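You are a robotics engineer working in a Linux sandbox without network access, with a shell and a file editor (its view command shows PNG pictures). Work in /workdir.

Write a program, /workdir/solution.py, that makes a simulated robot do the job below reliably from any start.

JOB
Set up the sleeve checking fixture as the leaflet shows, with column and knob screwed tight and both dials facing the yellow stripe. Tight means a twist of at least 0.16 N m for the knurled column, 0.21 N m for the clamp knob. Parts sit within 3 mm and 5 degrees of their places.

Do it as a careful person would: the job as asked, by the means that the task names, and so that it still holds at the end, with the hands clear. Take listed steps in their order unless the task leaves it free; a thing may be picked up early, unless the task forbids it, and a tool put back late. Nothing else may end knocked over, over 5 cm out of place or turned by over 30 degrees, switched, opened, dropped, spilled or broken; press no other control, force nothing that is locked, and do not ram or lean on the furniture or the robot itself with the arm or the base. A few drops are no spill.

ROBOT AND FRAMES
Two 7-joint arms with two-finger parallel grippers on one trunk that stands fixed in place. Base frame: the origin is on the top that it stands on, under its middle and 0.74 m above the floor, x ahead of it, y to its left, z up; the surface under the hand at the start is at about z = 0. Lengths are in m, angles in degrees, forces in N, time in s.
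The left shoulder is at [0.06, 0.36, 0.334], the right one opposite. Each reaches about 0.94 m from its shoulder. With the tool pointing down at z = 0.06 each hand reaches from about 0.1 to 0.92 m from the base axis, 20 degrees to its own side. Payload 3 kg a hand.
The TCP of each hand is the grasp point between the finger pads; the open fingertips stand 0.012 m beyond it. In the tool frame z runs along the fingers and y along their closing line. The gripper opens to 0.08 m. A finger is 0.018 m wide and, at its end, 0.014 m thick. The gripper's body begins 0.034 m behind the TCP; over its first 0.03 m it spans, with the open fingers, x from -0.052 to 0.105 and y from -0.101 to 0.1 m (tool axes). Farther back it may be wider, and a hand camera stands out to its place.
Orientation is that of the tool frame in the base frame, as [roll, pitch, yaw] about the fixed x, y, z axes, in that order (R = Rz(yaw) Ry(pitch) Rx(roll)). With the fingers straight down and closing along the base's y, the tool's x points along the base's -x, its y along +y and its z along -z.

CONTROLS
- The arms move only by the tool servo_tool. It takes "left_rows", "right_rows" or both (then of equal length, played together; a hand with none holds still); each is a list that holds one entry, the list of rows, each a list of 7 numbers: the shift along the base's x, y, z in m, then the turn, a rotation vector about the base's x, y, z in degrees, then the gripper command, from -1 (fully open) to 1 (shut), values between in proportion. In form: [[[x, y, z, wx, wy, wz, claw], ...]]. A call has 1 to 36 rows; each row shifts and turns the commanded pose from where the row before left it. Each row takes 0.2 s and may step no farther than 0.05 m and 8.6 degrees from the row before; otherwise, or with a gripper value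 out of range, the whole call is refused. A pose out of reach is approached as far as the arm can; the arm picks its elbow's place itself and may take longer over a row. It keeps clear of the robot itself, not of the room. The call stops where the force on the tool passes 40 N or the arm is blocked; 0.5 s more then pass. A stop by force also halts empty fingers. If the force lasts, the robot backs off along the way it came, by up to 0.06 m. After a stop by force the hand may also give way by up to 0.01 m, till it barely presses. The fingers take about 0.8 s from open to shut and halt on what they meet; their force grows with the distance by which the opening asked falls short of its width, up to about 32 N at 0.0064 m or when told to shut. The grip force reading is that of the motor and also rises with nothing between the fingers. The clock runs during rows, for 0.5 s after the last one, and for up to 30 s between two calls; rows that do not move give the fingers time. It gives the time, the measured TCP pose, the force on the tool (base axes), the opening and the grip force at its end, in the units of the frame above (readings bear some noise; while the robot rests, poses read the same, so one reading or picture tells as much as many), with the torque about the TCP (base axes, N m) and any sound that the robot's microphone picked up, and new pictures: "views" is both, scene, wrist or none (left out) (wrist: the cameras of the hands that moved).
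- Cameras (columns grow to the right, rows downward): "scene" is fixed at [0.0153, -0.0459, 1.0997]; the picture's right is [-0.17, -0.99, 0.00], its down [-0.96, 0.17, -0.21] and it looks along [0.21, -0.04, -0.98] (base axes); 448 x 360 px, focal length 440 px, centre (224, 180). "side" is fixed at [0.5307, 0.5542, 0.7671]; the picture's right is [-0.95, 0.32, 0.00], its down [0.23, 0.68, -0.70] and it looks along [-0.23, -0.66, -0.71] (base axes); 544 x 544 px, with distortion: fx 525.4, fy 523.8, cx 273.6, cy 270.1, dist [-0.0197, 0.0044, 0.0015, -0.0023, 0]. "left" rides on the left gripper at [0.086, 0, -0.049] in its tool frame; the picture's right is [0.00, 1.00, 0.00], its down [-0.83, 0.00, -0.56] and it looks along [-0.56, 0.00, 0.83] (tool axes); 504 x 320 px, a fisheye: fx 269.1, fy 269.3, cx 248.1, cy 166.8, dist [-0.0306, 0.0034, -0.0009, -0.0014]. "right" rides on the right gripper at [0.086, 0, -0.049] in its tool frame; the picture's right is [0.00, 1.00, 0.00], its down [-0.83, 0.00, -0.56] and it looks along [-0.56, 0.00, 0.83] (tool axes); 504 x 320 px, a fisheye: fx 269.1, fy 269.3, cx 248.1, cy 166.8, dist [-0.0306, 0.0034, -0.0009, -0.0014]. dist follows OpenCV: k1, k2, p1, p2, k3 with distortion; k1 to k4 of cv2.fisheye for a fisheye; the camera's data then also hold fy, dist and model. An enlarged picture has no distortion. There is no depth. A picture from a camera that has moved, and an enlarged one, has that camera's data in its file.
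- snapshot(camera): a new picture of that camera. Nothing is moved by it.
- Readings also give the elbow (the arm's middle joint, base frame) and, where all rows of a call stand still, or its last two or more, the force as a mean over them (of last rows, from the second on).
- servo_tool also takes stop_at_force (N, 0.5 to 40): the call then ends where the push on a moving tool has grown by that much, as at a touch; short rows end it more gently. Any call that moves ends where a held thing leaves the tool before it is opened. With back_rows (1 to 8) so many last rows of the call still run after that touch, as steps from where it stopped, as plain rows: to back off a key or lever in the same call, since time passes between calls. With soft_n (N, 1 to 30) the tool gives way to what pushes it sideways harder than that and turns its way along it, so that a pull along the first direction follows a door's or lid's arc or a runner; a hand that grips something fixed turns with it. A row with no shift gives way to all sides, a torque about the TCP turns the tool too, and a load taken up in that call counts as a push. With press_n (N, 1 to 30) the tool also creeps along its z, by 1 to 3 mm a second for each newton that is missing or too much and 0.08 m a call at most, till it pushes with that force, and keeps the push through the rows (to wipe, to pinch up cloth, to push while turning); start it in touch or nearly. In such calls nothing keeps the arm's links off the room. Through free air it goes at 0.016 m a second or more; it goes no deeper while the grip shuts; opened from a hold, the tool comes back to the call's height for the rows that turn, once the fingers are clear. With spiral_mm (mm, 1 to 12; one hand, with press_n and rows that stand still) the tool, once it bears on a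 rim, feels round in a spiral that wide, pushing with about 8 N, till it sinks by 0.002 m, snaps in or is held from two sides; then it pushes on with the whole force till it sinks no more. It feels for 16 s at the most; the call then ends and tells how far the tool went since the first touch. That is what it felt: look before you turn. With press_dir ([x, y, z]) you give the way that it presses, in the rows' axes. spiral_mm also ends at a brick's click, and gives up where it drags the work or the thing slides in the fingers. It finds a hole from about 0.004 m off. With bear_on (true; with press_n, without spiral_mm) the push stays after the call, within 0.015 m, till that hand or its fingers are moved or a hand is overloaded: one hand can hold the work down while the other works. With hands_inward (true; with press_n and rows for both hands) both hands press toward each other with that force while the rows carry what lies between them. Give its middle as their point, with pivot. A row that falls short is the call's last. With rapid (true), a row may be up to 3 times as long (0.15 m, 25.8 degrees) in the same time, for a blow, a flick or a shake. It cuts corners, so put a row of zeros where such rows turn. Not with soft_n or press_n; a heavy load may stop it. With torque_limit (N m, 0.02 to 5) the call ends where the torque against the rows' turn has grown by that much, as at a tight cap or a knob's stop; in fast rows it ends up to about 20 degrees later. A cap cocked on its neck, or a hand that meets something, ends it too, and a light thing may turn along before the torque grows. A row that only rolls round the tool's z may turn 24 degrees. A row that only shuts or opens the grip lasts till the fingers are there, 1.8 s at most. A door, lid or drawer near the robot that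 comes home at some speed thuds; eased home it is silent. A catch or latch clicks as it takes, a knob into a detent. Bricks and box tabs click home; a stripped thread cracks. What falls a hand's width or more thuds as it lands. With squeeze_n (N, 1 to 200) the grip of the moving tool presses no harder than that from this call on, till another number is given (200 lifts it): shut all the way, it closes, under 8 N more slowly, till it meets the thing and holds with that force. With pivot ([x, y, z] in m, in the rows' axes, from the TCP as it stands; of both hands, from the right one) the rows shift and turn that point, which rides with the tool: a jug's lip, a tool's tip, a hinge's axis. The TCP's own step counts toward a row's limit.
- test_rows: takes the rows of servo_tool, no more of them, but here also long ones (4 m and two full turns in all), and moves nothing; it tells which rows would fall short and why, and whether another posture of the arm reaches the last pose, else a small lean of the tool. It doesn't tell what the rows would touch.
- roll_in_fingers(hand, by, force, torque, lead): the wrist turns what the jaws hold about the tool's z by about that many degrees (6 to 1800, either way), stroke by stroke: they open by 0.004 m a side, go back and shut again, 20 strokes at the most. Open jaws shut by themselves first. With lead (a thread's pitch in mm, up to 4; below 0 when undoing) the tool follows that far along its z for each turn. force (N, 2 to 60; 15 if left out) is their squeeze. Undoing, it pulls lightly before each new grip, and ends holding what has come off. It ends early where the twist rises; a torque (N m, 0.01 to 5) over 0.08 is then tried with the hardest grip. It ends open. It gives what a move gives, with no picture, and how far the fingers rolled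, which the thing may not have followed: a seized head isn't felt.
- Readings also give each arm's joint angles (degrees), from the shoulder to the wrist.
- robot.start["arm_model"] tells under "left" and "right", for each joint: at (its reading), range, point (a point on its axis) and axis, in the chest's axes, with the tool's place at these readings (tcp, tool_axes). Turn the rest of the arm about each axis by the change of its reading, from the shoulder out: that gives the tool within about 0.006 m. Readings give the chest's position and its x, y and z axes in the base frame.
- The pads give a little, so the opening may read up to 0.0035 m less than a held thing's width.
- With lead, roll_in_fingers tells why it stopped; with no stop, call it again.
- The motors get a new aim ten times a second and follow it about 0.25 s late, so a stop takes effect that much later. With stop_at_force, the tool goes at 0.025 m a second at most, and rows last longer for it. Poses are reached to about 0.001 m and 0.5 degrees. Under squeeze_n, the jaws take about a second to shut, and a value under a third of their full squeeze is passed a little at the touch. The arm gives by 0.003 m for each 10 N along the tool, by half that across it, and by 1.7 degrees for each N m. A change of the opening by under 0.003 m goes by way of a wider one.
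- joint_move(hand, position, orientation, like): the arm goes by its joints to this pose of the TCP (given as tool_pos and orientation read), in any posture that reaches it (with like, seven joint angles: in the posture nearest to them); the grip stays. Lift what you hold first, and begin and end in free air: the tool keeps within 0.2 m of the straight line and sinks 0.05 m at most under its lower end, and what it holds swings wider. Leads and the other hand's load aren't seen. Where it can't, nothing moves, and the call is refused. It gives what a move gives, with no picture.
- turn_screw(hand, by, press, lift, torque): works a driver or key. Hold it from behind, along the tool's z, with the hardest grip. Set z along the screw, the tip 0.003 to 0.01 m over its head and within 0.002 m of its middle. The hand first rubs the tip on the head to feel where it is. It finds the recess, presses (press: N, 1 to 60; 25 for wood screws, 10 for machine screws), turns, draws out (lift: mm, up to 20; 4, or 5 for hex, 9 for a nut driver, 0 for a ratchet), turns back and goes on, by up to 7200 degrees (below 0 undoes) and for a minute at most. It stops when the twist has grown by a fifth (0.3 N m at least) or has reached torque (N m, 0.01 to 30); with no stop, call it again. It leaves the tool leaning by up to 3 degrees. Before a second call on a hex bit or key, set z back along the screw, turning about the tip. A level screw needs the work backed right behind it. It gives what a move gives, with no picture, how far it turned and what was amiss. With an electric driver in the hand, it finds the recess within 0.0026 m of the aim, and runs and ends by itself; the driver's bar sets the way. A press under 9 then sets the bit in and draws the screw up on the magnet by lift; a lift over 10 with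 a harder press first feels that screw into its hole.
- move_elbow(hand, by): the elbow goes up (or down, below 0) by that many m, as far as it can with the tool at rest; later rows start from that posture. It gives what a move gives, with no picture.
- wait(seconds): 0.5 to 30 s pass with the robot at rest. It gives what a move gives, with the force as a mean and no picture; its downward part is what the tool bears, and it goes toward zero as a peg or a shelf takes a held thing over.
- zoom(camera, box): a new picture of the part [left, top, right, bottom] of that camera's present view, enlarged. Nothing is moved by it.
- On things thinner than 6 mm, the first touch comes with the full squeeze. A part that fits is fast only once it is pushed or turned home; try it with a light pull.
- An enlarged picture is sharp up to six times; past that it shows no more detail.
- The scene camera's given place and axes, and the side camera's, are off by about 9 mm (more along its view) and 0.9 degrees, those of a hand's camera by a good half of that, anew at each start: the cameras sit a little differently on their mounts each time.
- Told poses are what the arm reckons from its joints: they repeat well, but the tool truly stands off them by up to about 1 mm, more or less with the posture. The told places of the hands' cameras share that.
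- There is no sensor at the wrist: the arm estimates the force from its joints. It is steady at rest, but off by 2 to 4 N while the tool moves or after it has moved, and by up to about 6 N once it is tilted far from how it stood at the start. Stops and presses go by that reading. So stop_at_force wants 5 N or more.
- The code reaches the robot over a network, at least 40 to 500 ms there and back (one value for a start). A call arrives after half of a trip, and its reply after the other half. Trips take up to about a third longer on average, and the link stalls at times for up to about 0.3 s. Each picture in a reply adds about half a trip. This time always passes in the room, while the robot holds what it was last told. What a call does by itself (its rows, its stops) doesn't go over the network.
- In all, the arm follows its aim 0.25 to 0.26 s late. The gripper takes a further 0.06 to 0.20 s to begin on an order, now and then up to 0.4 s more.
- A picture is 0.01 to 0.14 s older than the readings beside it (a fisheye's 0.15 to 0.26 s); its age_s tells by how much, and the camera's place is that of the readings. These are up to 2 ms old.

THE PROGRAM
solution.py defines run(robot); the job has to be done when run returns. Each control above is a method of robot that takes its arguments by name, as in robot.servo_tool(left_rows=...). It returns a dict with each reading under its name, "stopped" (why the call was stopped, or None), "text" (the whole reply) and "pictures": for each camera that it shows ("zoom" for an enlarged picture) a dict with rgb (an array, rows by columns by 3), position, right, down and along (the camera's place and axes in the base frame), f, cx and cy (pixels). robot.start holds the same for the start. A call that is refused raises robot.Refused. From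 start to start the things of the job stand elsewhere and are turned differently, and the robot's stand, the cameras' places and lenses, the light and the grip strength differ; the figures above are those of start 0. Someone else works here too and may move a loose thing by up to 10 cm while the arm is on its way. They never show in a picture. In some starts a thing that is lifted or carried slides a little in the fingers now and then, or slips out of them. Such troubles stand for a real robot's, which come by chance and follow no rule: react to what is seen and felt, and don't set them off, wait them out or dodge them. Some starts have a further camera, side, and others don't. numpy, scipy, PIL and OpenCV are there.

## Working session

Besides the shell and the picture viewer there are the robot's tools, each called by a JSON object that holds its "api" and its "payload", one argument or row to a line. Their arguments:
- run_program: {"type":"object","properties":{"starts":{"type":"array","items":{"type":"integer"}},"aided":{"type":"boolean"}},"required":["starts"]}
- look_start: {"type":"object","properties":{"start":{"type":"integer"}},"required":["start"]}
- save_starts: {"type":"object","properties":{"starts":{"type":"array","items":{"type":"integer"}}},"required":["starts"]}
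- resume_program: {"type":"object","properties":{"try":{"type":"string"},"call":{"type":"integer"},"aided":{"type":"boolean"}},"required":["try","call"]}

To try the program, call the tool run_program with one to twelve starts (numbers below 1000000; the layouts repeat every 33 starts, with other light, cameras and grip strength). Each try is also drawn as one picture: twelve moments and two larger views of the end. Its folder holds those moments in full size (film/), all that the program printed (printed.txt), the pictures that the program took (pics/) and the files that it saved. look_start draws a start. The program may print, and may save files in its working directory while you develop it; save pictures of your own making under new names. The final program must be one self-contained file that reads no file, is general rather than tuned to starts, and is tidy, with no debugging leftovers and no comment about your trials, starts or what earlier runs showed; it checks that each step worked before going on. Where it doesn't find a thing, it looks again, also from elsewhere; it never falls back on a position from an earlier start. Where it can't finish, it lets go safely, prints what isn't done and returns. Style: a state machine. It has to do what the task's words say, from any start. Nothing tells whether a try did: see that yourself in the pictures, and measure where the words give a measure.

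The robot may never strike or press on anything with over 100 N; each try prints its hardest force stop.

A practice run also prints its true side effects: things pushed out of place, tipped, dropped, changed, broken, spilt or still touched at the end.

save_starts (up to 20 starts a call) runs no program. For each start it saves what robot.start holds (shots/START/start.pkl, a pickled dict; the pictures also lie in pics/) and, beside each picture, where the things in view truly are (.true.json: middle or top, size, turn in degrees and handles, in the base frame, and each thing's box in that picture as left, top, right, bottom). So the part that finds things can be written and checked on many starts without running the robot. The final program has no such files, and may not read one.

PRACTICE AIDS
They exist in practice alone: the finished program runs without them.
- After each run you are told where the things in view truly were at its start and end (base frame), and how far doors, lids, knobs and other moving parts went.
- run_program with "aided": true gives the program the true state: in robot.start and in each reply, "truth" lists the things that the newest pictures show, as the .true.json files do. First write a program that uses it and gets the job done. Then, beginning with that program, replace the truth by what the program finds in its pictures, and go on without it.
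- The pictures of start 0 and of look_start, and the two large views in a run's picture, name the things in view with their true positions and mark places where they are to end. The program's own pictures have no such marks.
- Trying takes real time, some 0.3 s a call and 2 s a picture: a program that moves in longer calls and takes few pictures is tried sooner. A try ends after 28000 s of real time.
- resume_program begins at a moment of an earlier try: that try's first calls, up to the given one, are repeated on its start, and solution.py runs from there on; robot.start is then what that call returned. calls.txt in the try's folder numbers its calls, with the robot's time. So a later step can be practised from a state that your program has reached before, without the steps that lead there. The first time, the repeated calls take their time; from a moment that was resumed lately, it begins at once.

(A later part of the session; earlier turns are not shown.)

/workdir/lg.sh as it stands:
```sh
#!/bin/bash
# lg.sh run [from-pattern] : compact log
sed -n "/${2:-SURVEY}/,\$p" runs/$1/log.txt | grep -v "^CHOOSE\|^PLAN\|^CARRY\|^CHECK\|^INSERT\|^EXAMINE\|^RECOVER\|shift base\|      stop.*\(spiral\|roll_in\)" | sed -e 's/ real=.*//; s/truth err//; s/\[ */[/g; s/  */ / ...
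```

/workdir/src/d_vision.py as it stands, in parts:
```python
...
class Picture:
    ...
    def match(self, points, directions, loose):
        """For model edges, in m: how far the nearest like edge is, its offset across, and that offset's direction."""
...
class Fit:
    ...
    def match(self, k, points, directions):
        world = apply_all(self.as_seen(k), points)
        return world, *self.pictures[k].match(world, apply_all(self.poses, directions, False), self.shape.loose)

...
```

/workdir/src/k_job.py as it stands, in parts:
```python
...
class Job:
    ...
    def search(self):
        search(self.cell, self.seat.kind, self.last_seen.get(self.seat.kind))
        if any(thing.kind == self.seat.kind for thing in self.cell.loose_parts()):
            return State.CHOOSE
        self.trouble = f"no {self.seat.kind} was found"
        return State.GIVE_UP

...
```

```bash
cd /workdir && ./lg.sh 052_start334 "DROP bridge" 200 | head -90; ls runs/052_start334 runs/052_start334/film
```

```text
 DROP bridge [0.297 -0.169 0.169]
 exc left servo_tool the bridge slipped out of the fingers
 !! CARRY the bridge slipped out of the fingers
FIND_FALLEN bridge t=1198
 candidate bridge 0.74 [0.264 -0.178 0.023] | [-0.3 -0.5 -1.4] tilt 13 yaw -40.0
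 examine bridge 0.79 [0.264 -0.178 0.023] -> [0.2646 -0.1774 0.0239] tilt 15 [127, 128] [127, 128] False | [0.6 -0.4 -0.1] tilt 13 yaw -40.0
 examine bridge 0.73 [0.265 -0.177 0.024] -> [0.2643 -0.1779 0.0235] tilt 15 [129, 130] [129, 130] False | [0.3 -0.9 -0.5] tilt 13 yaw -40.0
TAKE bridge t=1222
 plan left tilt 0 cost 1.3 open 8.0 to_seat True pad [0. 0. 14.] leave [0.3401 -0.1301 0.094 ]
 shift bridge [0.2 0.6 0.7] 0.81 131
 closed 27.6 [-0.2 1.3 0.4]
 hold bridge [0.3 -0.2 -0.9] [-0. -0.1 0.3] 0.78 132 27.6 tilt 14.7 | [0.4 0. 0.6] tilt 13 yaw -40.0
 hold bridge [0.1 0.1 0. ] [0. -0. -0.1] 0.72 133 27.6 tilt 0.3 | [0.7 -0.2 0.1] tilt 2 yaw -90.0
 hold bridge [-0.1 -0. -0.1] [-0. 0. 0.1] 0.73 134 27.6 tilt 0.4 | [0.8 -0.3 0.7] tilt 2 yaw -90.0
 shift column [0. 0. 0.] 0.0 134
 down 1.0 drop 0.0 [0.4 -0.4] [0.5 0.1 4.1]
 beside 0.6 0.4
 seated bridge [-0.1 0.2 -0.3] 0.5 0.73 [0.95] [135] | [0.6 -0.5 1. ] tilt 0 yaw -90.0
 examine washer 0.63 [0.315 -0.257 0.01 ] -> [0.315 -0.2571 0.0098] tilt 180 [136, 137] [136, 137] False | [0. -0.1 -0.2] tilt 0 yaw 54.0
TAKE washer t=1277
 plan left tilt 30 cost 14.1 open 2.5 to_seat True pad [-7.4 0. 14.9] leave [0.3406 -0.055 0.1086]
 shift washer [0.4 -0.3 0.3] 0.68 138
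 closed 24.5 [0.5 0.1 -0.4]
 DROP washer [0.343 -0.071 0.146]
 exc left servo_tool the washer slipped out of the fingers
 !! CARRY the washer slipped out of the fingers
FIND_FALLEN washer t=1307
 candidate washer 0.59 [0.344 -0.075 0.096] | [-0.5 -0.2 -0.5] tilt 0 yaw 65.0
 examine washer 0.73 [0.344 -0.075 0.096] -> [0.3447 -0.0755 0.0967] tilt 0 [140, 141] [140, 141] False | [-0.3 -0.5 0.7] tilt 0 yaw 65.0
 examine washer 0.73 [0.345 -0.075 0.097] -> [0.3448 -0.0757 0.0967] tilt 0 [142, 143] [142, 143] False | [-0.2 -0.7 0.7] tilt 0 yaw 65.0
TAKE washer t=1330
 plan left tilt 0 cost 1.0 open 8.0 to_seat True pad [0. 0. 11.] leave [0.34 -0.0541 0.103 ]
 shift washer [-0. 0. 0.1] 0.68 144
 closed 27.3 [-9.7 0.6 0.4]
 hold washer [-1.6 -0.4 -0.9] [-0. -0.3 -0. ] 0.53 145 27.3 tilt 0.2 | [-0. -1.7 -0.1] tilt 0 yaw 65.0
 stop 1353.8 servo_tool {'stop_at_force': 14, 'sum': [0.4, -0.4, -25.5, 0.3, 0.0, 0.0], 'n': 1, 'claw': 1.0} stopped in row 1 (left hand): the force on the tool changed by as much as was asked; the co
 !! INSERT the left hand was held up: stopped in row 1 (left hand): the force on the tool changed by as much as was asked; the commanded pose now lies on the row
 hold washer [0.5 -0.1 -0.1] [-0. -0.1 -0. ] 0.52 146 27.3 tilt 0.2 | [0.2 -1.7 0.2] tilt 1 yaw 65.0
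 hold washer [0.5 0.1 -0.4] [-0. 0.1 -0. ] 0.62 147 27.3 tilt 0.2 | [0.3 -0.6 0.1] tilt 1 yaw 65.0
SET_DOWN washer t=1362
 examine washer 0.76 [0.439 0.38 0.016] -> [0.44 0.3797 0.0161] tilt 0 [148, 149] [148, 149] False | [0. -0.3 0.1] tilt 0 yaw 65.0
TAKE washer t=1385
 plan left tilt 0 cost 2.5 open 8.0 to_seat True pad [0. 0. 14.1] leave [0.34 -0.0541 0.1061]
 shift washer [0.2 -0.1 0.1] 0.72 150
 closed 24.5 [0.5 0.6 0.8]
 hold washer [-2. -0. 0.2] [0. 0. 0.] 0.65 151 24.5 tilt 0.2 | [-1.4 -1.7 -0.3] tilt 1 yaw -32.0
 hold washer [-0.6 0. 0.1] [0. -0.2 0. ] 0.65 152 24.5 tilt 0.2 | [-0.9 -2.1 -0.6] tilt 1 yaw -32.0
 shift column [-0.1 -0.2 0.2] 0.56 152
 down -0.5 drop 0.0 [-0.5 -1.4] [-4.2 -0.8 2. ]
 beside 1.7 0.6
 seated washer [0.1 0. -4.2] 0.1 0.32 [0.91] [153] | [-0.6 -1.7 11.5] tilt 0 yaw -32.0
 seated washer [0.1 0. -4.2] 0.2 0.32 [1.82] [153, 154] | [-0.6 -1.7 11.5] tilt 0 yaw -32.0
 seated washer [0.1 0. -4.2] 0.2 0.32 [2.73] [153, 154, 155] | [-0.6 -1.7 11.5] tilt 0 yaw -32.0
 examine washer 0.68 [0.339 -0.056 0.096] -> [0.3401 -0.0541 0.0845] tilt 1 [156, 157] [156, 157] True | [0.1 -0.1 0.5] tilt 0 yaw -32.0
 candidate washer 0.56 [0.315 -0.131 0.113] | [-25.1 -77.3 29.3] tilt 0 yaw -32.0
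 examine washer 0.17 [0.315 -0.131 0.113] -> [0.324 -0.1275 0.0907] tilt 148 [159, 160] [159, 160] True | [-16. -73.5 6.7] tilt 0 yaw -32.0
 candidate washer 0.37 [0.342 -0.134 0.1 ] | [1.6 -79.6 15.9] tilt 0 yaw -32.0
 examine washer 0.21 [0.342 -0.134 0.1 ] -> [0.3305 -0.1388 0.0768] tilt 127 [161, 162] [161, 162] True | [-9.5 -84.8 -7.2] tilt 0 yaw -32.0
 candidate washer 0.35 [0.213 -0.029 -0.002] | [-127. 24.6 -86.1] tilt 0 yaw -32.0
 examine washer 0.33 [0.213 -0.029 -0.002] -> [0.214 -0.0228 0.0143] tilt 115 [163, 164, 165, 166] [164, 166] True | [-126. 31.2 -69.7] tilt 0 yaw -32.0
SEARCH washer t=1498
 candidate washer 0.43 [0.323 -0.088 0.11 ] | [-16.6 -33.7 26. ] tilt 0 yaw -32.0
 examine washer 0.27 [0.323 -0.088 0.11 ] -> [0.3215 -0.0969 0.0962] tilt 169 [168, 169, 170, 171] [168, 169] False | [-18.5 -42.9 12.2] tilt 0 yaw -32.0
 candidate washer 0.31 [0.321 -0.103 0.106] | [-19.3 -49.3 21.5] tilt 0 yaw -32.0
 candidate washer 0.58 [0.33 -0.148 0.107] | [-10.3 -94.2 22.7] tilt 0 yaw -32.0
 examine washer 0.13 [0.33 -0.148 0.107] -> [0.3311 -0.1434 0.1057] tilt 32 [177, 178] [177, 178] False | [-8.9 -89.4 21.7] tilt 0 yaw -32.0
 candidate washer 0.51 [0.345 -0.099 0.106] | [4.5 -44.7 21.9] tilt 0 yaw -32.0
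 examine washer 0.1 [0.345 -0.099 0.106] -> [0.3418 -0.0949 0.0999] tilt 144 [180, 181] [180, 181] False | [1.8 -40.9 15.9] tilt 0 yaw -32.0
 candidate washer 0.33 [0.314 -0.13 0.095] | [-26. -76. 11.2] tilt 0 yaw -32.0
 examine washer 0.13 [0.314 -0.13 0.095] -> [0.3147 -0.1294 0.0967] tilt 110 [183, 184] [183, 184] False | [-25.3 -75.4 12.7] tilt 0 yaw -32.0
 candidate washer 0.4 [0.375 0.088 0.012] | [35.4 142.2 -71.9] tilt 0 yaw -32.0
 examine washer 0.11 [0.375 0.088 0.012] -> [0.3669 0.0891 0.0273] tilt 25 [186, 187] [186, 187] False | [26.9 143.1 -56.7] tilt 0 yaw -32.0
 candidate washer 0.37 [0.387 0.168 0.016] | [46.8 221.6 -68.2] tilt 0 yaw -32.0
 examine washer 0.08 [0.387 0.168 0.016] -> [0.3861 0.1649 0.0176] tilt 5 [188, 189] [188, 189] False | [46.1 218.9 -66.4] tilt 0 yaw -32.0
 candidate washer 0.39 [0.336 -0.21 0.106] | [-3.7 -155.8 22.5] tilt 0 yaw -32.0
 examine washer 0.2 [0.336 -0.21 0.106] -> [0.3438 -0.2053 0.0865] tilt 135 [192, 193] [192, 193] True | [3.8 -151.3 2.5] tilt 0 yaw -32.0
 candidate washer 0.43 [0.048 0.102 0.01 ] | [-292.3 155.8 -74.1] tilt 0 yaw -32.0
 examine washer 0.04 [0.048 0.102 0.01 ] -> [0.0354 0.099 0.0123] tilt 121 [197, 198] [197, 198] False | [-304.6 153. -71.7] tilt 0 yaw -32.0
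 candidate washer 0.4 [0.494 0.244 -0.002] | [153.6 298.2 -85.6] tilt 0 yaw -32.0
 examine washer 0.38 [0.494 0.244 -0.002] -> [0.4925 0.2454 0.0019] tilt 123 [206, 207, 208, 209] [207, 208] True | [152.5 299.4 -82.1] tilt 0 yaw -32.0
 candidate washer 0.54 [0.317 -0.128 0.1 ] | [-22.8 -73.9 15.6] tilt 0 yaw -32.0
 examine washer 0.19 [0.317 -0.128 0.1 ] -> [0.3171 -0.128 0.0949] tilt 128 [224, 225] [224, 225] False | [-22.9 -74. 10.9] tilt 0 yaw -32.0
 candidate washer 0.4 [0.221 -0.014 -0.004] | [-119. 39.5 -88.3] tilt 0 yaw -32.0
 examine washer 0.33 [0.221 -0.014 -0.004] -> [0.2177 -0.0239 0.0043] tilt 123 [229, 230, 231, 232] [230, 232] True | [-122.3 30.1 -79.7] tilt 0 yaw -32.0
 candidate washer 0.37 [0.324 -0.327 0.022] | [-15.8 -272.9 -61.8] tilt 0 yaw -32.0
 examine washer 0.18 [0.324 -0.327 0.022] -> [0.323 -0.3272 0.0244] tilt 130 [234, 235] [234, 235] False | [-17. -273.2 -59.6] tilt 0 yaw -32.0
 candidate washer 0.36 [0.322 -0.325 0.028] | [-17.8 -271.2 -56.1] tilt 0 yaw -32.0
 candidate washer 0.52 [0.347 -0.101 0.115] | [6.8 -46.6 31.2] tilt 0 yaw -32.0
 examine washer 0.23 [0.347 -0.101 0.115] -> [0.3526 -0.1348 0.0734] tilt 141 [237, 238] [237, 238] False | [12.6 -80.8 -10.6] tilt 0 yaw -32.0
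 candidate washer 0.33 [0.356 -0.103 0.124] | [15.6 -49.4 39.7] tilt 0 yaw -32.0
runs/052_start334:
calls.txt
film
film.png
log.txt
piclog.pkl
pics
printed.txt
solution.py
things.pkl
trace.txt

runs/052_start334/film:
00_0s.png
01_48s.png
02_121s.png
03_224s.png
04_436s.png
05_668s.png
06_958s.png
07_1179s.png
08_1613s.png
09_1990s.png
10_2581s.png
11_2787s.png
```

```bash
cd /workdir && ./lg.sh 052_start389 "DROP knob" 200 | head -60; ls runs/052_start389/pics | tail -20
```

```text
 DROP knob [0.292 -0.062 0.152]
 exc left servo_tool the knob slipped out of the fingers
 !! CARRY the knob slipped out of the fingers
FIND_FALLEN knob t=1621
 candidate knob 0.63 [0.655 -0.323 0.015] | [166.1 -261.4 -0.7] tilt 90 yaw 178.0
 examine knob 0.06 [0.655 -0.323 0.015] -> [0.6725 -0.3254 0.0167] tilt 20 [194, 195] [194, 195] False | [183.5 -263.4 0.7] tilt 90 yaw 178.0
 candidate knob 0.63 [0.655 -0.216 0.015] | [166.5 -154.3 -1.1] tilt 90 yaw 178.0
 examine knob 0.02 [0.655 -0.216 0.015] -> [0.6588 -0.2106 0.0133] tilt 171 [201, 202] [201, 202] True | [169.8 -148.6 -2.7] tilt 90 yaw 178.0
SEARCH knob t=1830
 candidate knob 0.63 [0.655 -0.322 0.016] | [1.664e+02 -2.603e+02 -1.000e-01] tilt 90 yaw 178.0
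 examine knob 0.01 [0.655 -0.322 0.016] -> [0.6407 -0.3104 0.0223] tilt 88 [232, 233] [232, 233] True | [151.7 -248.4 6.3] tilt 90 yaw 178.0
 candidate knob 0.62 [0.656 -0.216 0.015] | [166.7 -154.2 -1. ] tilt 90 yaw 178.0
 examine knob 0.01 [0.656 -0.216 0.015] -> [0.6589 -0.2104 0.011 ] tilt 150 [239, 240] [239, 240] True | [169.9 -148.4 -5. ] tilt 90 yaw 178.0
 candidate knob 0.62 [0.655 -0.173 0.008] | [166. -111.3 -8.5] tilt 90 yaw 178.0
 examine knob 0.02 [0.655 -0.173 0.008] -> [0.6531 -0.1737 0.0093] tilt 42 [268, 269] [268, 269] True | [164.1 -111.7 -6.7] tilt 90 yaw 178.0
GIVE_UP knob t=2374
END 1978
962_zoom.json
962_zoom.png
967_zoom.json
967_zoom.png
970_zoom.json
970_zoom.png
973_zoom.json
973_zoom.png
978_zoom.json
978_zoom.png
982_zoom.json
982_zoom.png
986_zoom.json
986_zoom.png
989_zoom.json
989_zoom.png
993_zoom.json
993_zoom.png
997_zoom.json
997_zoom.png
```

```bash
cd /workdir && python - <<'E'
import re,glob,collections
d=collections.defaultdict(list)
for f in sorted(glob.glob('runs/0[34][0-9]_start*/log.txt')+glob.glob('runs/05[0-9]_start*/log.txt')):
    kind=None;seat=None
    for l in open(f):
        m=re.match(r'TAKE (\w+)',l)
        if m: kind=m.group(1)
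        m=re.search(r'to_seat (\w+)',l)
        if m: seat=m.group(1)
        if 'turn ' in l and l.strip().startswith('turn'): kind='dialturn'
        m=re.match(r'\s+closed ([\d.]+)',l)
        if m and seat=='True': d[kind].append(round(float(m.group(1))*2)/2)
for k,v in d.items(): print(k,sorted(collections.Counter(v).items()))
E
grep -n "GRIPS" -A32 src/bb_parts.py | head -90; grep -n "def pinches" -A8 src/*.py
```

```text
button [(12.0, 7), (12.5, 184), (13.0, 197), (18.5, 1)]
spigot [(35.5, 6), (36.0, 65), (36.5, 54)]
column [(25.0, 29), (25.5, 97), (26.0, 4)]
pillar [(0.0, 2), (3.5, 1), (19.0, 3), (19.5, 97), (20.0, 21)]
sleeve [(55.5, 32), (56.0, 87)]
bridge [(27.5, 70), (28.0, 53), (28.5, 1)]
washer [(24.5, 21), (25.0, 89), (25.5, 3), (27.5, 3)]
knob [(31.5, 12), (32.0, 109), (32.5, 5)]
bush [(18.5, 24), (19.0, 173), (19.5, 26)]
dial [(0.0, 1), (17.5, 6), (18.0, 10), (39.0, 1), (39.5, 6), (40.0, 15), (40.5, 7), (41.0, 1), (41.5, 2), (42.5, 45), (43.0, 105), (43.5, 6)]
dialturn [(18.0, 182)]
src/f_hand.py:101:    def pinches(self, width):
src/f_hand.py-102-        return self.opening > 0.85 * width - 1.5 * MM
src/f_hand.py-103-
src/f_hand.py-104-    def twists(self, count):
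src/f_hand.py-105-        """Turns the tool clockwise by small steps; returns the twist on it at rest after each."""
src/f_hand.py-106-        return [self.play([np.r_[0, 0, 0, 0, 0, -2]])[f"{self.name}_wrist_torque"][2] for _ in range(count)]
src/f_hand.py-107-
src/f_hand.py-108-    def tighten(self):
src/f_hand.py-109-        """Grips what stands between the open fingers and turns it on as hard as they can; returns the twist it bore."""
```

View /workdir/runs/052_start389/film.png

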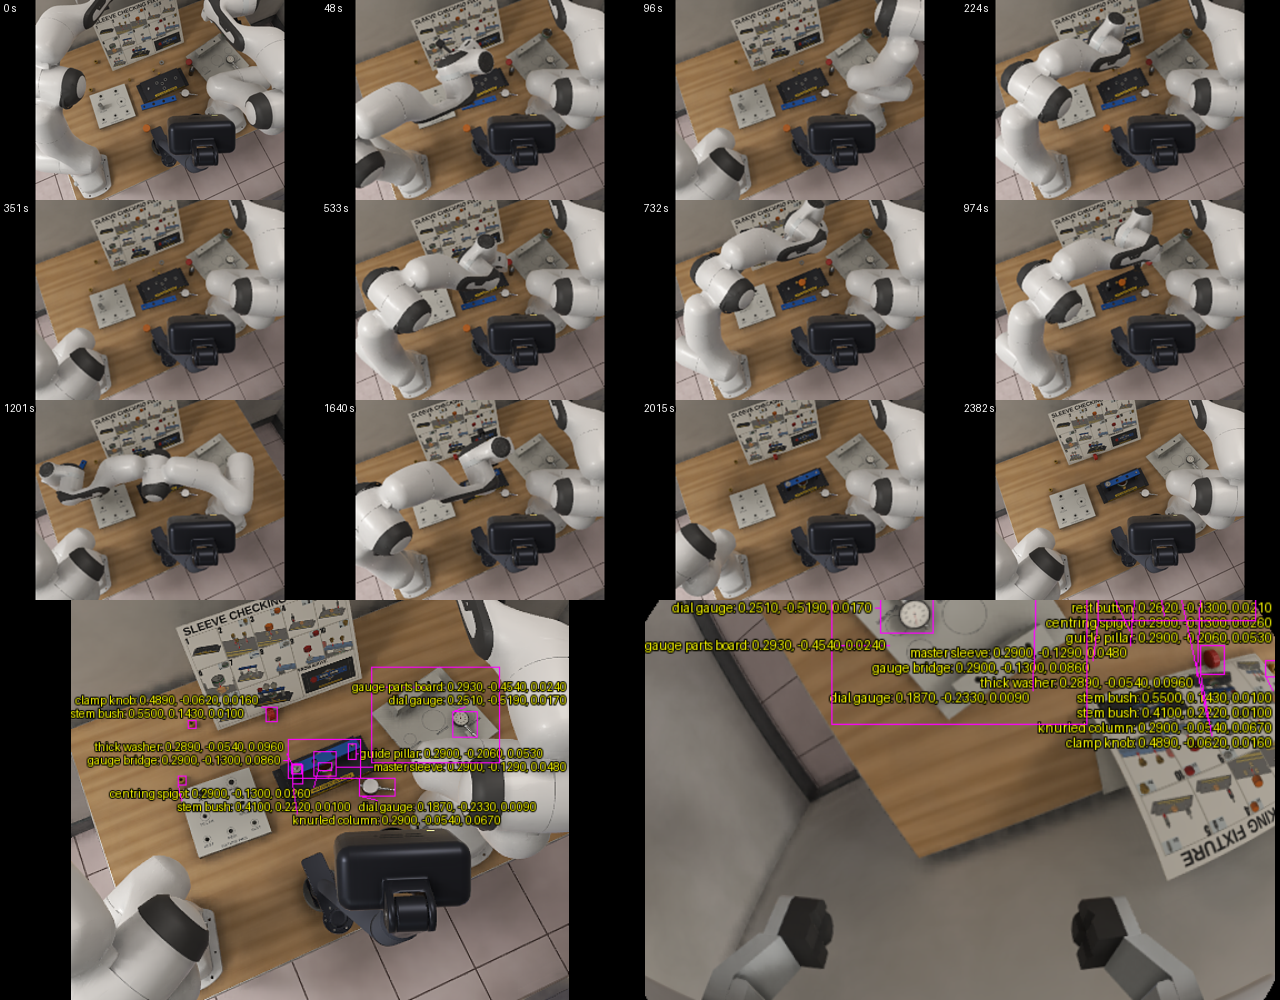

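```bash
cd /workdir && grep -n "^large\|^scores\|leaflet" runs/052_start389/log.txt | cut -c1-250 | head; grep -n "^large\|^scores\|leaflet" runs/052_start333/log.txt | cut -c1-250| head; cat tmp/g4.py; sed -n 160,470p src/h_find.py
```

```text
3:scores [0.75 0.75 0.83 0.71 0.79 0.73 0.78]
4:scores [0.74 0.79 0.78 0.79 0.8  0.73 0.76]
6:scores [0.76 0.75 0.83 0.72 0.8  0.73 0.78]
7:scores [0.74 0.79 0.78 0.79 0.81 0.73 0.76]
9:scores [0.76 0.75 0.83 0.72 0.8  0.73 0.78]
10:scores [0.74 0.79 0.78 0.79 0.81 0.73 0.76]
40:large [('base', [0.2893, -0.1299, -0.0]), ('parts board', [0.2938, -0.4534, 0.0]), ('pin block', [0.2834, 0.1482, -0.0]), ('leaflet', [0.563, -0.1296, 0.0])]
3:scores [0.73 0.79 0.76 0.73 0.72 0.7  0.77]
4:scores [0.81 0.77 0.75 0.79 0.76 0.73 0.82]
6:scores [0.76 0.81 0.8  0.77 0.79 0.77 0.8 ]
7:scores [0.81 0.77 0.75 0.8  0.79 0.72 0.82]
9:scores [0.76 0.8  0.8  0.77 0.79 0.77 0.8 ]
10:scores [0.81 0.77 0.76 0.8  0.79 0.72 0.82]
40:large [('base', [0.3394, 0.171, -0.0]), ('parts board', [0.3455, -0.1242, -0.0]), ('pin block', [0.3741, 0.4596, -0.0]), ('leaflet', [0.6071, 0.1935, 0.0])]
from dv import *
def cand(d,kind,ns,P):
    c,pics=loadrun(d,ns); L=pickle.load(open(d+'/piclog.pkl','rb'))
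    for p in seeing(pics,P)[:7]:
        j,cc=state(d,p.n); cc.explain(p,True)
        t0=time.time(); C=candidates(kind,[p],cc)
        print(d[5:],p.n,p.eye.round(2),[(round(t.score,2),((t.middle-P)*1e3).round().tolist(),round(tilt(t)),bool(overlaps(t,cc))) for t in C[:3]],round(time.time()-t0,1))
def ex(d,kind,ns,P):
    c,pics=loadrun(d,ns); j,cc=state(d,ns[0])
    for p in pics: cc.explain(p,True)
    S=SHAPES[kind]; th=Thing(kind,pose(pics[0].target)@pose(-S.middle)); g=shaken(th.pose,S,6)
    for p in pics: g+=guesses_from(p,th,cc)
    th.pose,th.score=best_fit(kind,g,pics,cc.solids(),250)
    others=[s for t in cc.of_kind('leaflet',*COUNTS) for s in t.solids()]
    print(d[5:],kind,round(th.score,2),((th.middle-P)*1e3).round(1),round(tilt(th)),overlaps(th,cc),(clearance(others,apply(th.pose,S.skin)[:,None])<-2*MM).mean())
    return j,cc,th
if __name__=='__main__':
    cand('runs/051_start356','bush',list(range(300,345)),np.array([0.295,-0.099,0.102]))
    cand('runs/051_start360','bush',list(range(325,380)),np.array([0.351,0.099,0.102]))
    ex('runs/051_start357','sleeve',[126,127],[0.471,-0.164,0.021])
    ex('runs/051_start331','sleeve',[132,133],[0.333,0.181,0.052])
BARRELS = [("column", 13, 56, 29), ("pillar", 10, 56, 43)]


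def ground_under(point, cell):
    """The height of the table, board or base under a point."""
    tops = [solid.pose[2, 3] + solid.half[2] for thing in cell.of_kind(*GROUNDS)
            for solid in thing.solids() if solid.gap(np.r_[point[:2], solid.pose[2, 3]]) < 0]
    return max(tops, default=0.0)


def resting(shape, rotations, anchor, picture, pixel, cell, floor):
    """The poses in which the shape, so turned, rests with its anchor point seen at the pixel."""
    rises = -((shape.skin - anchor) @ rotations[:, 2].T).min(axis=0)
    ground = max(floor, ground_under(picture.on_level(pixel, np.median(rises) + 0.01), cell))
    return [pose(picture.on_level(pixel, rise + ground) - R @ anchor, R) for R, rise in zip(rotations, rises)]


def peaks(values, apart, least):
    """Pixels of the local maxima of a map, highest first."""
    apart = int(apart) | 1
    tops = np.argwhere((values >= cv2.dilate(values, np.ones((apart, apart), np.uint8))) & (values > least))
    return tops[np.argsort(-values[tuple(tops.T)])][:, ::-1]


def millimetre(picture, floor=0.0):
    """About how many pixels a millimetre spans on things that rest at this height."""
    return MM * picture.f / distance(picture.on_level(picture.size / 2, floor + 0.015), picture.eye)


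def blob_sites(picture, classes, least, most, base, floor):
    """The middles of patches of these colours and of about this half width, the base's yellow left out."""
    scale = millimetre(picture, floor)
    mask = np.isin(picture.colours, classes).astype(np.uint8)
    behind = picture.on_level(np.column_stack([columns, rows]), 0.0)
    for patch in YELLOW_PATCHES if BRASS in classes else ():
        over = patch.moved(base.pose).hides(behind, picture.eye)
        if over.any():
            redness = tints(picture.rgb)[rows[over], columns[over]] @ [1, -0.2, 0]
            mask[rows[over], columns[over]] = redness > np.percentile(redness, 30) + 0.08
    outlines = cv2.findContours(mask, cv2.RETR_CCOMP, cv2.CHAIN_APPROX_SIMPLE)[0]
    for outline in outlines:
        if cv2.contourArea(outline) < np.pi * (6 * scale) ** 2:
            cv2.drawContours(mask, [outline], -1, 1, cv2.FILLED)
    width = cv2.GaussianBlur(cv2.distanceTransform(np.pad(mask, 1), cv2.DIST_L2, 5)[1:-1, 1:-1], (0, 0), scale) / scale
    return [pixel for pixel in peaks(width, 12 * scale, least * 0.8) if width[pixel[1], pixel[0]] < most]


def level_edges(picture, height, free):
    """The free edges, taken to lie at this height: points, directions and the normals of their planes of sight."""
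    points = picture.on_level(picture.edges[free], height)
    along = unit(picture.on_level((picture.edges + picture.edge_normals[:, ::-1] * [-1, 1])[free], height) - points)
    return points, along, unit(np.cross(points - picture.eye, along))


def barrel_sites(picture, radius, length, free):
    """The middles of lying cylinders of this size, found by their two sides, each with the direction of its axis."""
    height, ticks = 0.016 + radius * MM, np.arange(-200, 201) * MM
    points, along, planes = level_edges(picture, height, free)
    centre = picture.on_level(picture.size / 2, height)
    found = []
    for frame in (turn(Z, degrees) for degrees in range(0, 180, 4)):
        alike = np.abs(along @ frame[:, 0]) > 0.99
        x, y, _ = ((points[alike] - centre) @ frame).T
        offset = radius * MM / np.maximum(np.abs(planes[alike] @ frame[:, 1]), 0.3)
        sides = (np.histogram2d(x, y + sign * offset, [ticks[::2], ticks])[0].clip(0, 1) for sign in (-1, 1))
        votes = np.multiply(*(cv2.blur(cv2.dilate(side, np.ones((1, 3))), (1, length // 2)) for side in sides))
        found += [(votes[i, j], centre + frame @ [ticks[2 * i], ticks[j], 0], frame[:, 0])
                  for j, i in peaks(cv2.GaussianBlur(votes, (0, 0), 1), 25, 0.1)]
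    found.sort(key=lambda site: -site[0])
    return [(middle, axis) for k, (_, middle, axis) in enumerate(found)
            if all(distance(middle, better) > 8 * MM for _, better, _ in found[:k])][:10]


def rim_sites(picture, radius, height, rotations, free, floor):
    """Pixels at which circles of this radius have their middle, each with the way that it leans."""
    scale = millimetre(picture, floor) / 2
    points, _, planes = level_edges(picture, floor + height, free)
    size = picture.size // 2
    votes = np.zeros((len(rotations), size[1], size[0]), np.float32)
    for layer, rotation in zip(votes, rotations):
        inward = radius * MM * unit(planes - np.outer(planes @ rotation[:, 2], rotation[:, 2]))
        pixels = picture.project(np.vstack([points + inward, points - inward]))[0]
        pixels = np.rint(pixels[picture.inside(pixels)] / 2).astype(int)
        np.add.at(layer, (pixels[:, 1], pixels[:, 0]), 1)
        blur = (0.6 + 0.04 * radius) * scale
        layer[:] = cv2.GaussianBlur(layer, (0, 0), blur) * blur ** 2 / (2 * radius * scale)
    best = votes.max(axis=0)
    return [(2 * pixel, rotations[np.argsort(-votes[:, pixel[1], pixel[0]])[:2 + len(rotations) // 3]])
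            for pixel in peaks(best, 1.2 * radius * scale, 0.2)[:5]]


def bridge_guesses(picture, cell):
    _, labels, stats, _ = cv2.connectedComponentsWithStats((picture.colours == BLUE).astype(np.uint8))
    for label in np.flatnonzero(stats[:, cv2.CC_STAT_AREA] > 250 * millimetre(picture) ** 2)[1:]:
        points = picture.on_level(np.argwhere(labels == label)[::7, ::-1], 0.018)
        points = points[picture.shows(points, [solid for thing in cell.of_kind("leaflet") for solid in thing.solids()])]
        if len(points) > 30:
            middle = points.mean(axis=0)
            along = np.linalg.svd(points - middle, full_matrices=False)[2][0]
            reach = (points - middle) @ along
            yield middle, [pose(middle + along * (end - 0.092 * np.sign(end)), axes(Z, np.cross(along, Z)) @ R)
                           @ pose(-6 * MM * Z) for end in (reach.min(), reach.max())
                           for R in (np.eye(3), turn(X, 15), turn(X, -15), turn(Y, 25), turn(Y, -25), turn(Y, 90))]


def telltale_sites(kind, picture, cell, floor=0.0):
    """Places at which a colour, a barrel or a rim hints at a part that rests at this height or on a board."""
    shape = SHAPES[kind]
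    taken = cell.fixed + [solid for thing in cell.things if thing.kind not in GROUNDS for solid in thing.solids()]
    for _, classes, least, most, height in (blob for blob in BLOBS if blob[0] == kind):
        for pixel in blob_sites(picture, classes, least, most, *cell.of_kind("base"), floor):
            place = picture.on_level(pixel, floor + BASE_TOP * MM)
            if cell.on_table(place) and picture.shows(place[None], taken)[0]:
                yield place, resting(shape, ANY_WAY, height * MM * Z, picture, pixel, cell, floor)
    free = picture.shows(picture.on_level(picture.edges, floor + 0.004), taken) & ~picture.claimed[1:]
    for _, radius, length, height in (barrel for barrel in BARRELS if barrel[0] == kind):
        for place, axis in barrel_sites(picture, radius, length, free):
            if ground_under(place, cell) > 0:
                rotations, pixel = np.array([axes(axis, Z), axes(-axis, Z)]), picture.project(place)[0]
                yield place, [T for step in range(-15, 16, 5) for T in
                              resting(shape, rotations, (height + step) * MM * Z, picture, pixel, cell, floor)]
    for _, radius, rim, rotations in (rim for rim in RIMS if rim[0] == kind):
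        height = 0.008 + (0.018 if kind == "dial" else rim[2, 3])
        for pixel, leans in rim_sites(picture, radius, height, rotations, free, floor):
            guesses = resting(shape, leans @ rim[:3, :3].T, rim[:3, 3], picture, pixel, cell, floor)
            yield picture.on_level(pixel, floor + height), guesses + [T @ flipped(kind) for T in guesses]


def sites(kind, picture, cell):
    """Places in a picture that may show a part of this kind, each with guesses of its pose."""
    shape = SHAPES[kind]
    if kind == "bridge":
        yield from bridge_guesses(picture, cell)
    for block, (owner, x, y, _) in itertools.product(cell.of_kind("pin block"), PIN_BLOCK_HOLES):
        stored = block.pose @ pose(MM * np.array([x, y, PIN_BLOCK_TOP - PIN_LENGTHS.get(kind, 0)]))
        fits = owner == kind or (owner, kind) == ("bush", "button")
        if fits and picture.shows(apply(stored, shape.middle)[None])[0]:
            yield apply(stored, shape.middle), [stored]
    for seat in cell.open_seats(kind):
        if picture.shows(apply(seat.pose, shape.middle)[None])[0] and seat.tries:
            yield apply(seat.pose, shape.middle), [seat.pose, shifted(seat.pose, Z * seat.depth * MM / 2)]
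    yield from telltale_sites(kind, picture, cell)
    for bridge in cell.of_kind("bridge"):
        if bridge.fitted and showing([picture], bridge.shape, [bridge.pose]):
            for place, guesses in telltale_sites(kind, picture, cell, bridge.middle[2] + 6 * MM):
                if clearance(bridge.solids(), np.array([[*place[:2], bridge.middle[2]]])) < 15 * MM:
                    yield place, guesses


def about(point, axis, degrees):
    return pose(point, turn(axis, degrees)) @ pose(-point)


def about_dial(axis, degrees):
    return about(DIAL_CENTRE * MM * Z, axis, degrees)


def flipped(kind):
    """The turn that puts a part the other way up in the same room."""
    middle = PILLAR_CENTRE * MM * Z if kind == "pillar" else SHAPES[kind].middle
    return about_dial(Z, 180) if kind == "dial" else about(middle, X, 180)


# Turns after which a part looks much the same
ROLLS = {"dial": [about_dial(X, degrees) for degrees in range(0, 360, 10)],
         "bridge": [about(SHAPES["bridge"].middle, Y, degrees) for degrees in range(0, 180, 15)]}


def shaken(T, shape, count=16):
    """The pose and some that lie a little off it."""
    steps = np.random.default_rng(1).normal(size=(count, 6)) * np.repeat([0.7 * MM, 0.06], 3)
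    return [T] + [T @ pose(shape.middle) @ nudge(step) @ pose(-shape.middle) for step in steps]


def best_fit(kind, guesses, pictures, blockers, samples=120):
    """The pose, near one of the guesses, that suits the pictures best, and its score."""
    shape = SHAPES[kind]
    pictures = showing(pictures, shape, guesses)[-4:]
    fit = Fit(shape, guesses, pictures, blockers, samples=60).refine(4, 2).keep(4)
    if kind in ROLLS and fit.score[0] > 0.12:
        guesses = [T @ roll for T in fit.poses for roll in ROLLS[kind]]
        fit = Fit(shape, guesses, pictures, blockers, samples=90).refine(2).keep(4)
    if fit.score[0] > 0.22:
        guesses = [*fit.poses[1:], *shaken(fit.poses[0], shape)]
        guesses += [fit.poses[0] @ flipped(kind), *(fit.poses[0] @ pose(k * 6 * MM * X) for k in (-2, -1, 1, 2))]
        fit = Fit(shape, guesses, pictures, blockers, samples=samples).refine(1.5, 0.7).keep(1)
    return fit.poses[0], fit.score[0]


def settled(thing, pictures, cell):
    """A pose that stands flat on what is under it, if the pictures bear that out; else the pose as it is."""
    shape, T = thing.shape, thing.pose
    up = min(((X, -X) if thing.kind == "dial" else (Z, -Z)), key=lambda axis: angle(T[:3, :3] @ axis, Z))
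    if angle(T[:3, :3] @ up, Z) > 14:
        return T
    rotation = aligning(T[:3, :3] @ up, Z) @ T[:3, :3]
    ground = ground_under(thing.middle, cell)
    height = -((shape.skin - shape.middle) @ rotation[2]).min()
    levels = {ground, ground - PIN_LENGTHS.get(thing.kind, 0) * MM}
    guesses = [pose(np.r_[thing.middle[:2], level + height] - rotation @ shape.middle, rotation)
               for level in levels if abs(level + height - thing.middle[2]) < 7 * MM and level >= 0]
    if not guesses:
        return T
    pictures, blockers = showing(pictures, shape, guesses)[-4:], cell.solids(but=[thing])
    flat = Fit(shape, guesses, pictures, blockers, LEVEL, samples=200).refine(2, 1, 0.5).keep(1)
    loose = Fit(shape, [T], pictures, blockers, samples=200).refine(1, 0.5).keep(1)
    return flat.poses[0] if flat.score[0] > 0.93 * loose.score[0] - 0.01 else T


def overlaps(thing, cell):
    """Whether the thing would share its room with another thing or the robot.

    One that is seen clearly may do so in part: it may be hollow, or may have pushed the other aside.
    """
    entered = any(np.isfinite(seat.height_of(thing)) for seat in cell.open_seats(thing.kind))
    others = [other for other in cell.of_kind("leaflet", *COUNTS)
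              if other is not thing and not (entered and other.fitted)
              and (other.kind == thing.kind or other.score > min(FAIR_FIT, thing.score))]
    sunk = clearance([solid for other in others for solid in other.solids()],
                     apply(thing.pose, thing.shape.skin)[:, None]) < -2 * MM
    grounds = cell.fixed + [solid for ground in cell.of_kind(*GROUNDS) for solid in ground.solids()]
    return (sunk.mean() > np.interp(thing.score, [FAIR_FIT, CLEAR_FIT], [0.06, 0.3])
            or clearance(grounds, thing.middle[None]) < -7 * MM
            or any(distance(thing.middle, other.middle) < 7 * MM for other in others))


def candidates(kind, pictures, cell):
    """Things of this kind that the pictures may show, the clearest first."""
    found, tried = [], []
    for picture in pictures:
        for place, guesses in sites(kind, picture, cell):
            if cell.on_table(place) and all(distance(place, other) > (0.004 if score < CLEAR_FIT else 0.012)
                                            for other, score in tried):
                thing = Thing(kind, *best_fit(kind, guesses, pictures, cell.solids()))
                tried.append((place, thing.score))
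                if thing.score > FAINT_FIT:
                    found.append(thing)
    return sorted(found, key=lambda thing: -thing.score)
```

```bash
cd /workdir && cat src/i_survey.py; grep -n "leaflet" -B1 -A6 src/bb_parts.py src/g_cell.py src/b_shapes.py | head -120
```

```text
# ---------------------------------------------------------------- looking over the table

def sweep_spots(round_number):
    """Spots that cover the table row by row; each round takes other ones."""
    xs, ys = ((0.13, 0.33, 0.53), np.linspace(0.6, -0.6, 7)) if round_number % 2 == 0 else (
        (0.05, 0.23, 0.43, 0.6), np.linspace(-0.7, 0.7, 8))
    return [np.array([x, y, 0.01]) for row, y in enumerate(ys) for x in xs[::1 - 2 * (row % 2)]]


def overview(cell, spot, round_number=0):
    return cell.look(spot, 0.145, 0.42 - 0.04 * min(round_number, 2), ((86, 70, 55), (68, 82, 55))[round_number > 0])


def views_of_base(cell, hand, base):
    """Groups of pictures of the base: one with only the wrist turning between them, the others single."""
    top = apply(base.pose, BASE_TOP * MM * Z)
    q, strain = hand.arm.postures(pose(top + 0.13 * Z, TOOL_DOWN) @ SPINS[::4])
    rolled, singles = [], []
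    for roll in np.linspace(hand.arm.low[6] + 0.5, hand.arm.high[6] - 0.5, 4):
        with suppress(Setback):
            cell.travel(hand, np.r_[q.reshape(-1, 7)[strain.argmin(), :6], roll])
            rolled.append(cell.picture(hand, top, 0.1))
    for span, elevations in ((0.25, (86, 75)), (0.4, (55, 65)), (0.3, (35, 45))):
        singles += filter(None, [cell.look(top, 0.11, span, elevations, singles, base, [hand])])
    return [rolled, *zip(singles)]


def find_furnishings(cell, pictures):
    """Adds the boards and the leaflet that the pictures show and that aren't known yet."""
    for kind in ("parts board", "pin block", "leaflet"):
        if not cell.of_kind(kind):
            cell.things += filter(None, [find_large(kind, pictures, cell, 5 * MM)])
    for picture in pictures:
        cell.explain(picture, base_too=True)


def guesses_from(picture, thing, cell):
    """Poses near the thing's believed place that one picture suggests, at several distances from the camera."""
    for place, poses in sites(thing.kind, picture, cell):
        if distance(place[:2], thing.middle[:2]) < max(thing.shape.radius, 0.025):
            T = best_fit(thing.kind, poses, [picture], cell.solids())[0]
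            ray = unit(apply(T, thing.shape.middle) - picture.eye)
            yield from (*poses, *(shifted(T, depth * MM * ray) for depth in range(-15, 16, 5)))


def examine(cell, thing):
    """Looks at a part from close by and from two sides or more. It is kept, in its true pose, only if it is there."""
    shape, pictures, best = thing.shape, [], (thing.pose, 0.0, [])
    guesses = [*shaken(thing.pose, shape, 6), thing.pose @ flipped(thing.kind)]
    before = thing.middle  #dev
    cell.forget(thing)
    while len(pictures) < 4 and (not best[2] or 0.8 * FAINT_FIT < best[1] < FAIR_FIT):
        picture = cell.look(thing.middle, shape.radius + 0.035, 0.25 + shape.radius / 2, (56, 70, 45, 84), pictures)
        if picture is None:
            break
        cell.explain(picture, base_too=True)
        guesses += guesses_from(picture, thing, cell)
        for pair in ((other, picture) for other in pictures if distance(other.eye, picture.eye) > 0.05):
            best = max(best, (*best_fit(thing.kind, guesses, pair, cell.solids(), 250), pair), key=lambda fit: fit[1])
        pictures.append(picture)
    thing.pose, thing.score, pair = best
    log('  examine', thing.kind, round(thing.score, 2), before.round(3), '->', thing.middle.round(4), 'tilt', round(angle(thing.pose[:3, 2], Z)), [p.n for p in pictures], [p.n for p in pair], overlaps(thing, cell), TRUTH(thing))  #dev
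    if thing.score < GOOD_FIT or overlaps(thing, cell) or apply(thing.pose, shape.skin)[:, 2].min() < -5 * MM:
        return False
    thing.pose = settled(thing, pair, cell)
    cell.things.append(thing)
    for surplus in sorted(cell.of_kind(thing.kind), key=lambda each: each.credit)[:-COUNTS[thing.kind]]:
        if surplus.credit < CLEAR_FIT:
            cell.forget(surplus)
    return thing in cell.things


def missing_kinds(cell, least=FAIR_FIT):
    return [kind for kind, count in COUNTS.items() if sum(each.credit >= least for each in cell.of_kind(kind)) < count]


def find_parts(cell, pictures, kinds, least=FAIR_FIT):
    """Adds the missing parts that the pictures show and a close look bears out."""
    doubted = []
    for thing in sorted((each for kind in kinds for each in candidates(kind, pictures, cell)),
                        key=lambda each: -each.score):
        if thing.kind not in missing_kinds(cell, least) or overlaps(thing, cell):
            continue
        log(' candidate', thing.kind, round(thing.score, 2), thing.middle.round(3), TRUTH(thing))  #dev
        like = [place for kind, place in doubted if kind == thing.kind]
        if len(like) < 4 and all(distance(place, thing.middle) > 0.02 for place in like):
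            place = thing.middle
            if not examine(cell, thing):
                doubted.append((thing.kind, place))


def survey(cell, attempt):
    """Finds the base, tunes both cameras on it, and finds all else that lies in plain view."""
    pictures, cell.things = [], []
    for hand in cell.hands:
        hand.calibration = Calibration()
    for round_number in (attempt, attempt + 1):
        pictures += filter(None, (overview(cell, spot, round_number) for spot in sweep_spots(round_number)))
        for calibration in {picture.calibration for picture in pictures}:
            calibration.learn_wood([picture for picture in pictures if picture.calibration is calibration])
        base = find_large("base", pictures, cell, 20 * MM)
        if base:
            break
    else:
        raise Setback("the fixture's base was not found")
    cell.things = [base]
    groups = [group for hand in sorted(cell.hands, key=cell.is_parked) for group in views_of_base(cell, hand, base)]
    if not calibrate([hand.calibration for hand in cell.hands], groups, base):
        raise Setback("the cameras' views of the base do not agree")
    cell.seats, cell.outline = seats_on(base), table_outline(pictures)
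    find_furnishings(cell, pictures)
    find_parts(cell, pictures, COUNTS)
    log('large', [(t.kind, t.pose[:3, 3].round(4).tolist()) for t in cell.things if not t.shape.loose])  #dev
    for kind in missing_kinds(cell):
        search(cell, kind, None, 1)
    return base


def look_for(cell, kind, spot, round_number=0, least=FAIR_FIT):
    """Looks at one spot for a part of this kind, and for whatever else is missing."""
    picture = overview(cell, spot, round_number)
    if picture:
        find_furnishings(cell, [picture])
        find_parts(cell, [picture], [kind], least)
        find_parts(cell, [picture], [other for other in missing_kinds(cell) if other != kind])


def search(cell, kind, near, rounds=3):
    """Looks for the missing parts of a kind, first round this place or their board and then all over the table.

    Only a clear find cuts the first round short.
    """
    for board in cell.of_kind("pin block" if kind in PIN_LENGTHS else "parts board")[:near is None]:
        near = board.middle
    for round_number in range(1, rounds + 1):
        spots, least = sweep_spots(round_number), 0.55 if round_number == 1 else FAIR_FIT
        if near is not None:
            near = near * [1, 1, 0] + 0.01 * Z
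            ring = [near + 0.12 * heading(degrees) for degrees in range(20 * round_number, 360 + 20 * round_number, 72)]
            spots = [near, *ring, *sorted(spots, key=lambda spot: distance(spot, near))]
        for spot in spots:
            if kind not in missing_kinds(cell, least):
                return
            if cell.on_table(spot, -0.08):
                look_for(cell, kind, spot, round_number, least)
src/bb_parts.py-58-
src/bb_parts.py:59:def leaflet_shape():
src/bb_parts.py-60-    """A sheet that leans away from the robot, with its grid of panels."""
src/bb_parts.py-61-    sheet = Shape(5).outline(rectangle((0, 297), (-210, 210), 0)).outline(rectangle((7.5, 269), (-200, 200), 0))
src/bb_parts.py-62-    for x in (95, 183):
src/bb_parts.py-63-        sheet.line((x, -200, 0), (x, 200, 0))
src/bb_parts.py-64-    for y in LEAFLET_PANEL * np.array([-1.5, -0.5, 0.5, 1.5]):
src/bb_parts.py-65-        sheet.line((95, y, 0), (269, y, 0))
--
src/bb_parts.py-106-    "base": base_shape(), "pin block": pin_block_shape(), "parts board": parts_board_shape(),
src/bb_parts.py:107:    "leaflet": leaflet_shape(), "bridge": bridge_shape(), "dial": dial_shape(), "knob": knob_shape(),
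src/bb_parts.py-108-    "button": turned([(0, 0), (3.8, 0), (5, 1.2), (5, 13), (7, 13, "brass"), (7, 23.2), (6.2, 24, "brass"), (0, 24)],
src/bb_parts.py-109-                     [(5, 0, 24), (7, 13, 24)], 1.0),
src/bb_parts.py-110-    "spigot": turned([(0, 0), (3.8, 0), (5, 1.2), (5, 13, "orange"), (18.8, 13, "orange"), (18.8, 32),
src/bb_parts.py-111-                      (16.8, 34, "orange"), (0, 34)], [(5, 0, 34), (18.6, 13, 34)]),
src/bb_parts.py-112-    "column": turned([(5, 0, "dark"), (13, 0, "dark"), (13, 58, "dark"), (5, 58), (5, 88), (4, 89, "grey"), (0, 89)],
src/bb_parts.py-113-                     [(13, 0, 58), (5, 58, 89)]),
--
src/g_cell.py-64-def seats_on(base):
src/g_cell.py:65:    """The seats in the leaflet's order."""
src/g_cell.py-66-    stud, bushes = BASE_HOLES["stud"], (BUSH_SPACING, -BUSH_SPACING)
src/g_cell.py-67-    seats = [*(Seat("button", (*hole, 9), "base", 13, 7.5) for hole in BASE_HOLES["rest"]),
src/g_cell.py-68-             Seat("spigot", (*BASE_HOLES["centre"], 9), "base", 13, 4.5),
src/g_cell.py-69-             Seat("column", (*stud, 22), "base", 14, twist=0.16),
src/g_cell.py-70-             Seat("pillar", (*BASE_HOLES["pillar"], 9), "base", 13, 1.5),
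src/g_cell.py-71-             Seat("sleeve", (0, 0, 33), "spigot", 10, 3),
--
src/g_cell.py-126-    def bounds(self):
src/g_cell.py:127:        """The room behind the leaflet is out of bounds."""
src/g_cell.py:128:        for leaflet in self.of_kind("leaflet"):
src/g_cell.py:129:            return [box(((leaflet.pose[0, 3] + 0.105) / MM, 1200), (-1000, 1000), (0, 1200))]
src/g_cell.py-130-        return UNEXPLORED
src/g_cell.py-131-
src/g_cell.py-132-    def obstacles(self, hand, but=()):
src/g_cell.py-133-        """All that this hand must keep off once the other one is parked."""
src/g_cell.py-134-        other = self.other(hand)
src/g_cell.py-135-        parked = self.parking[other]
```

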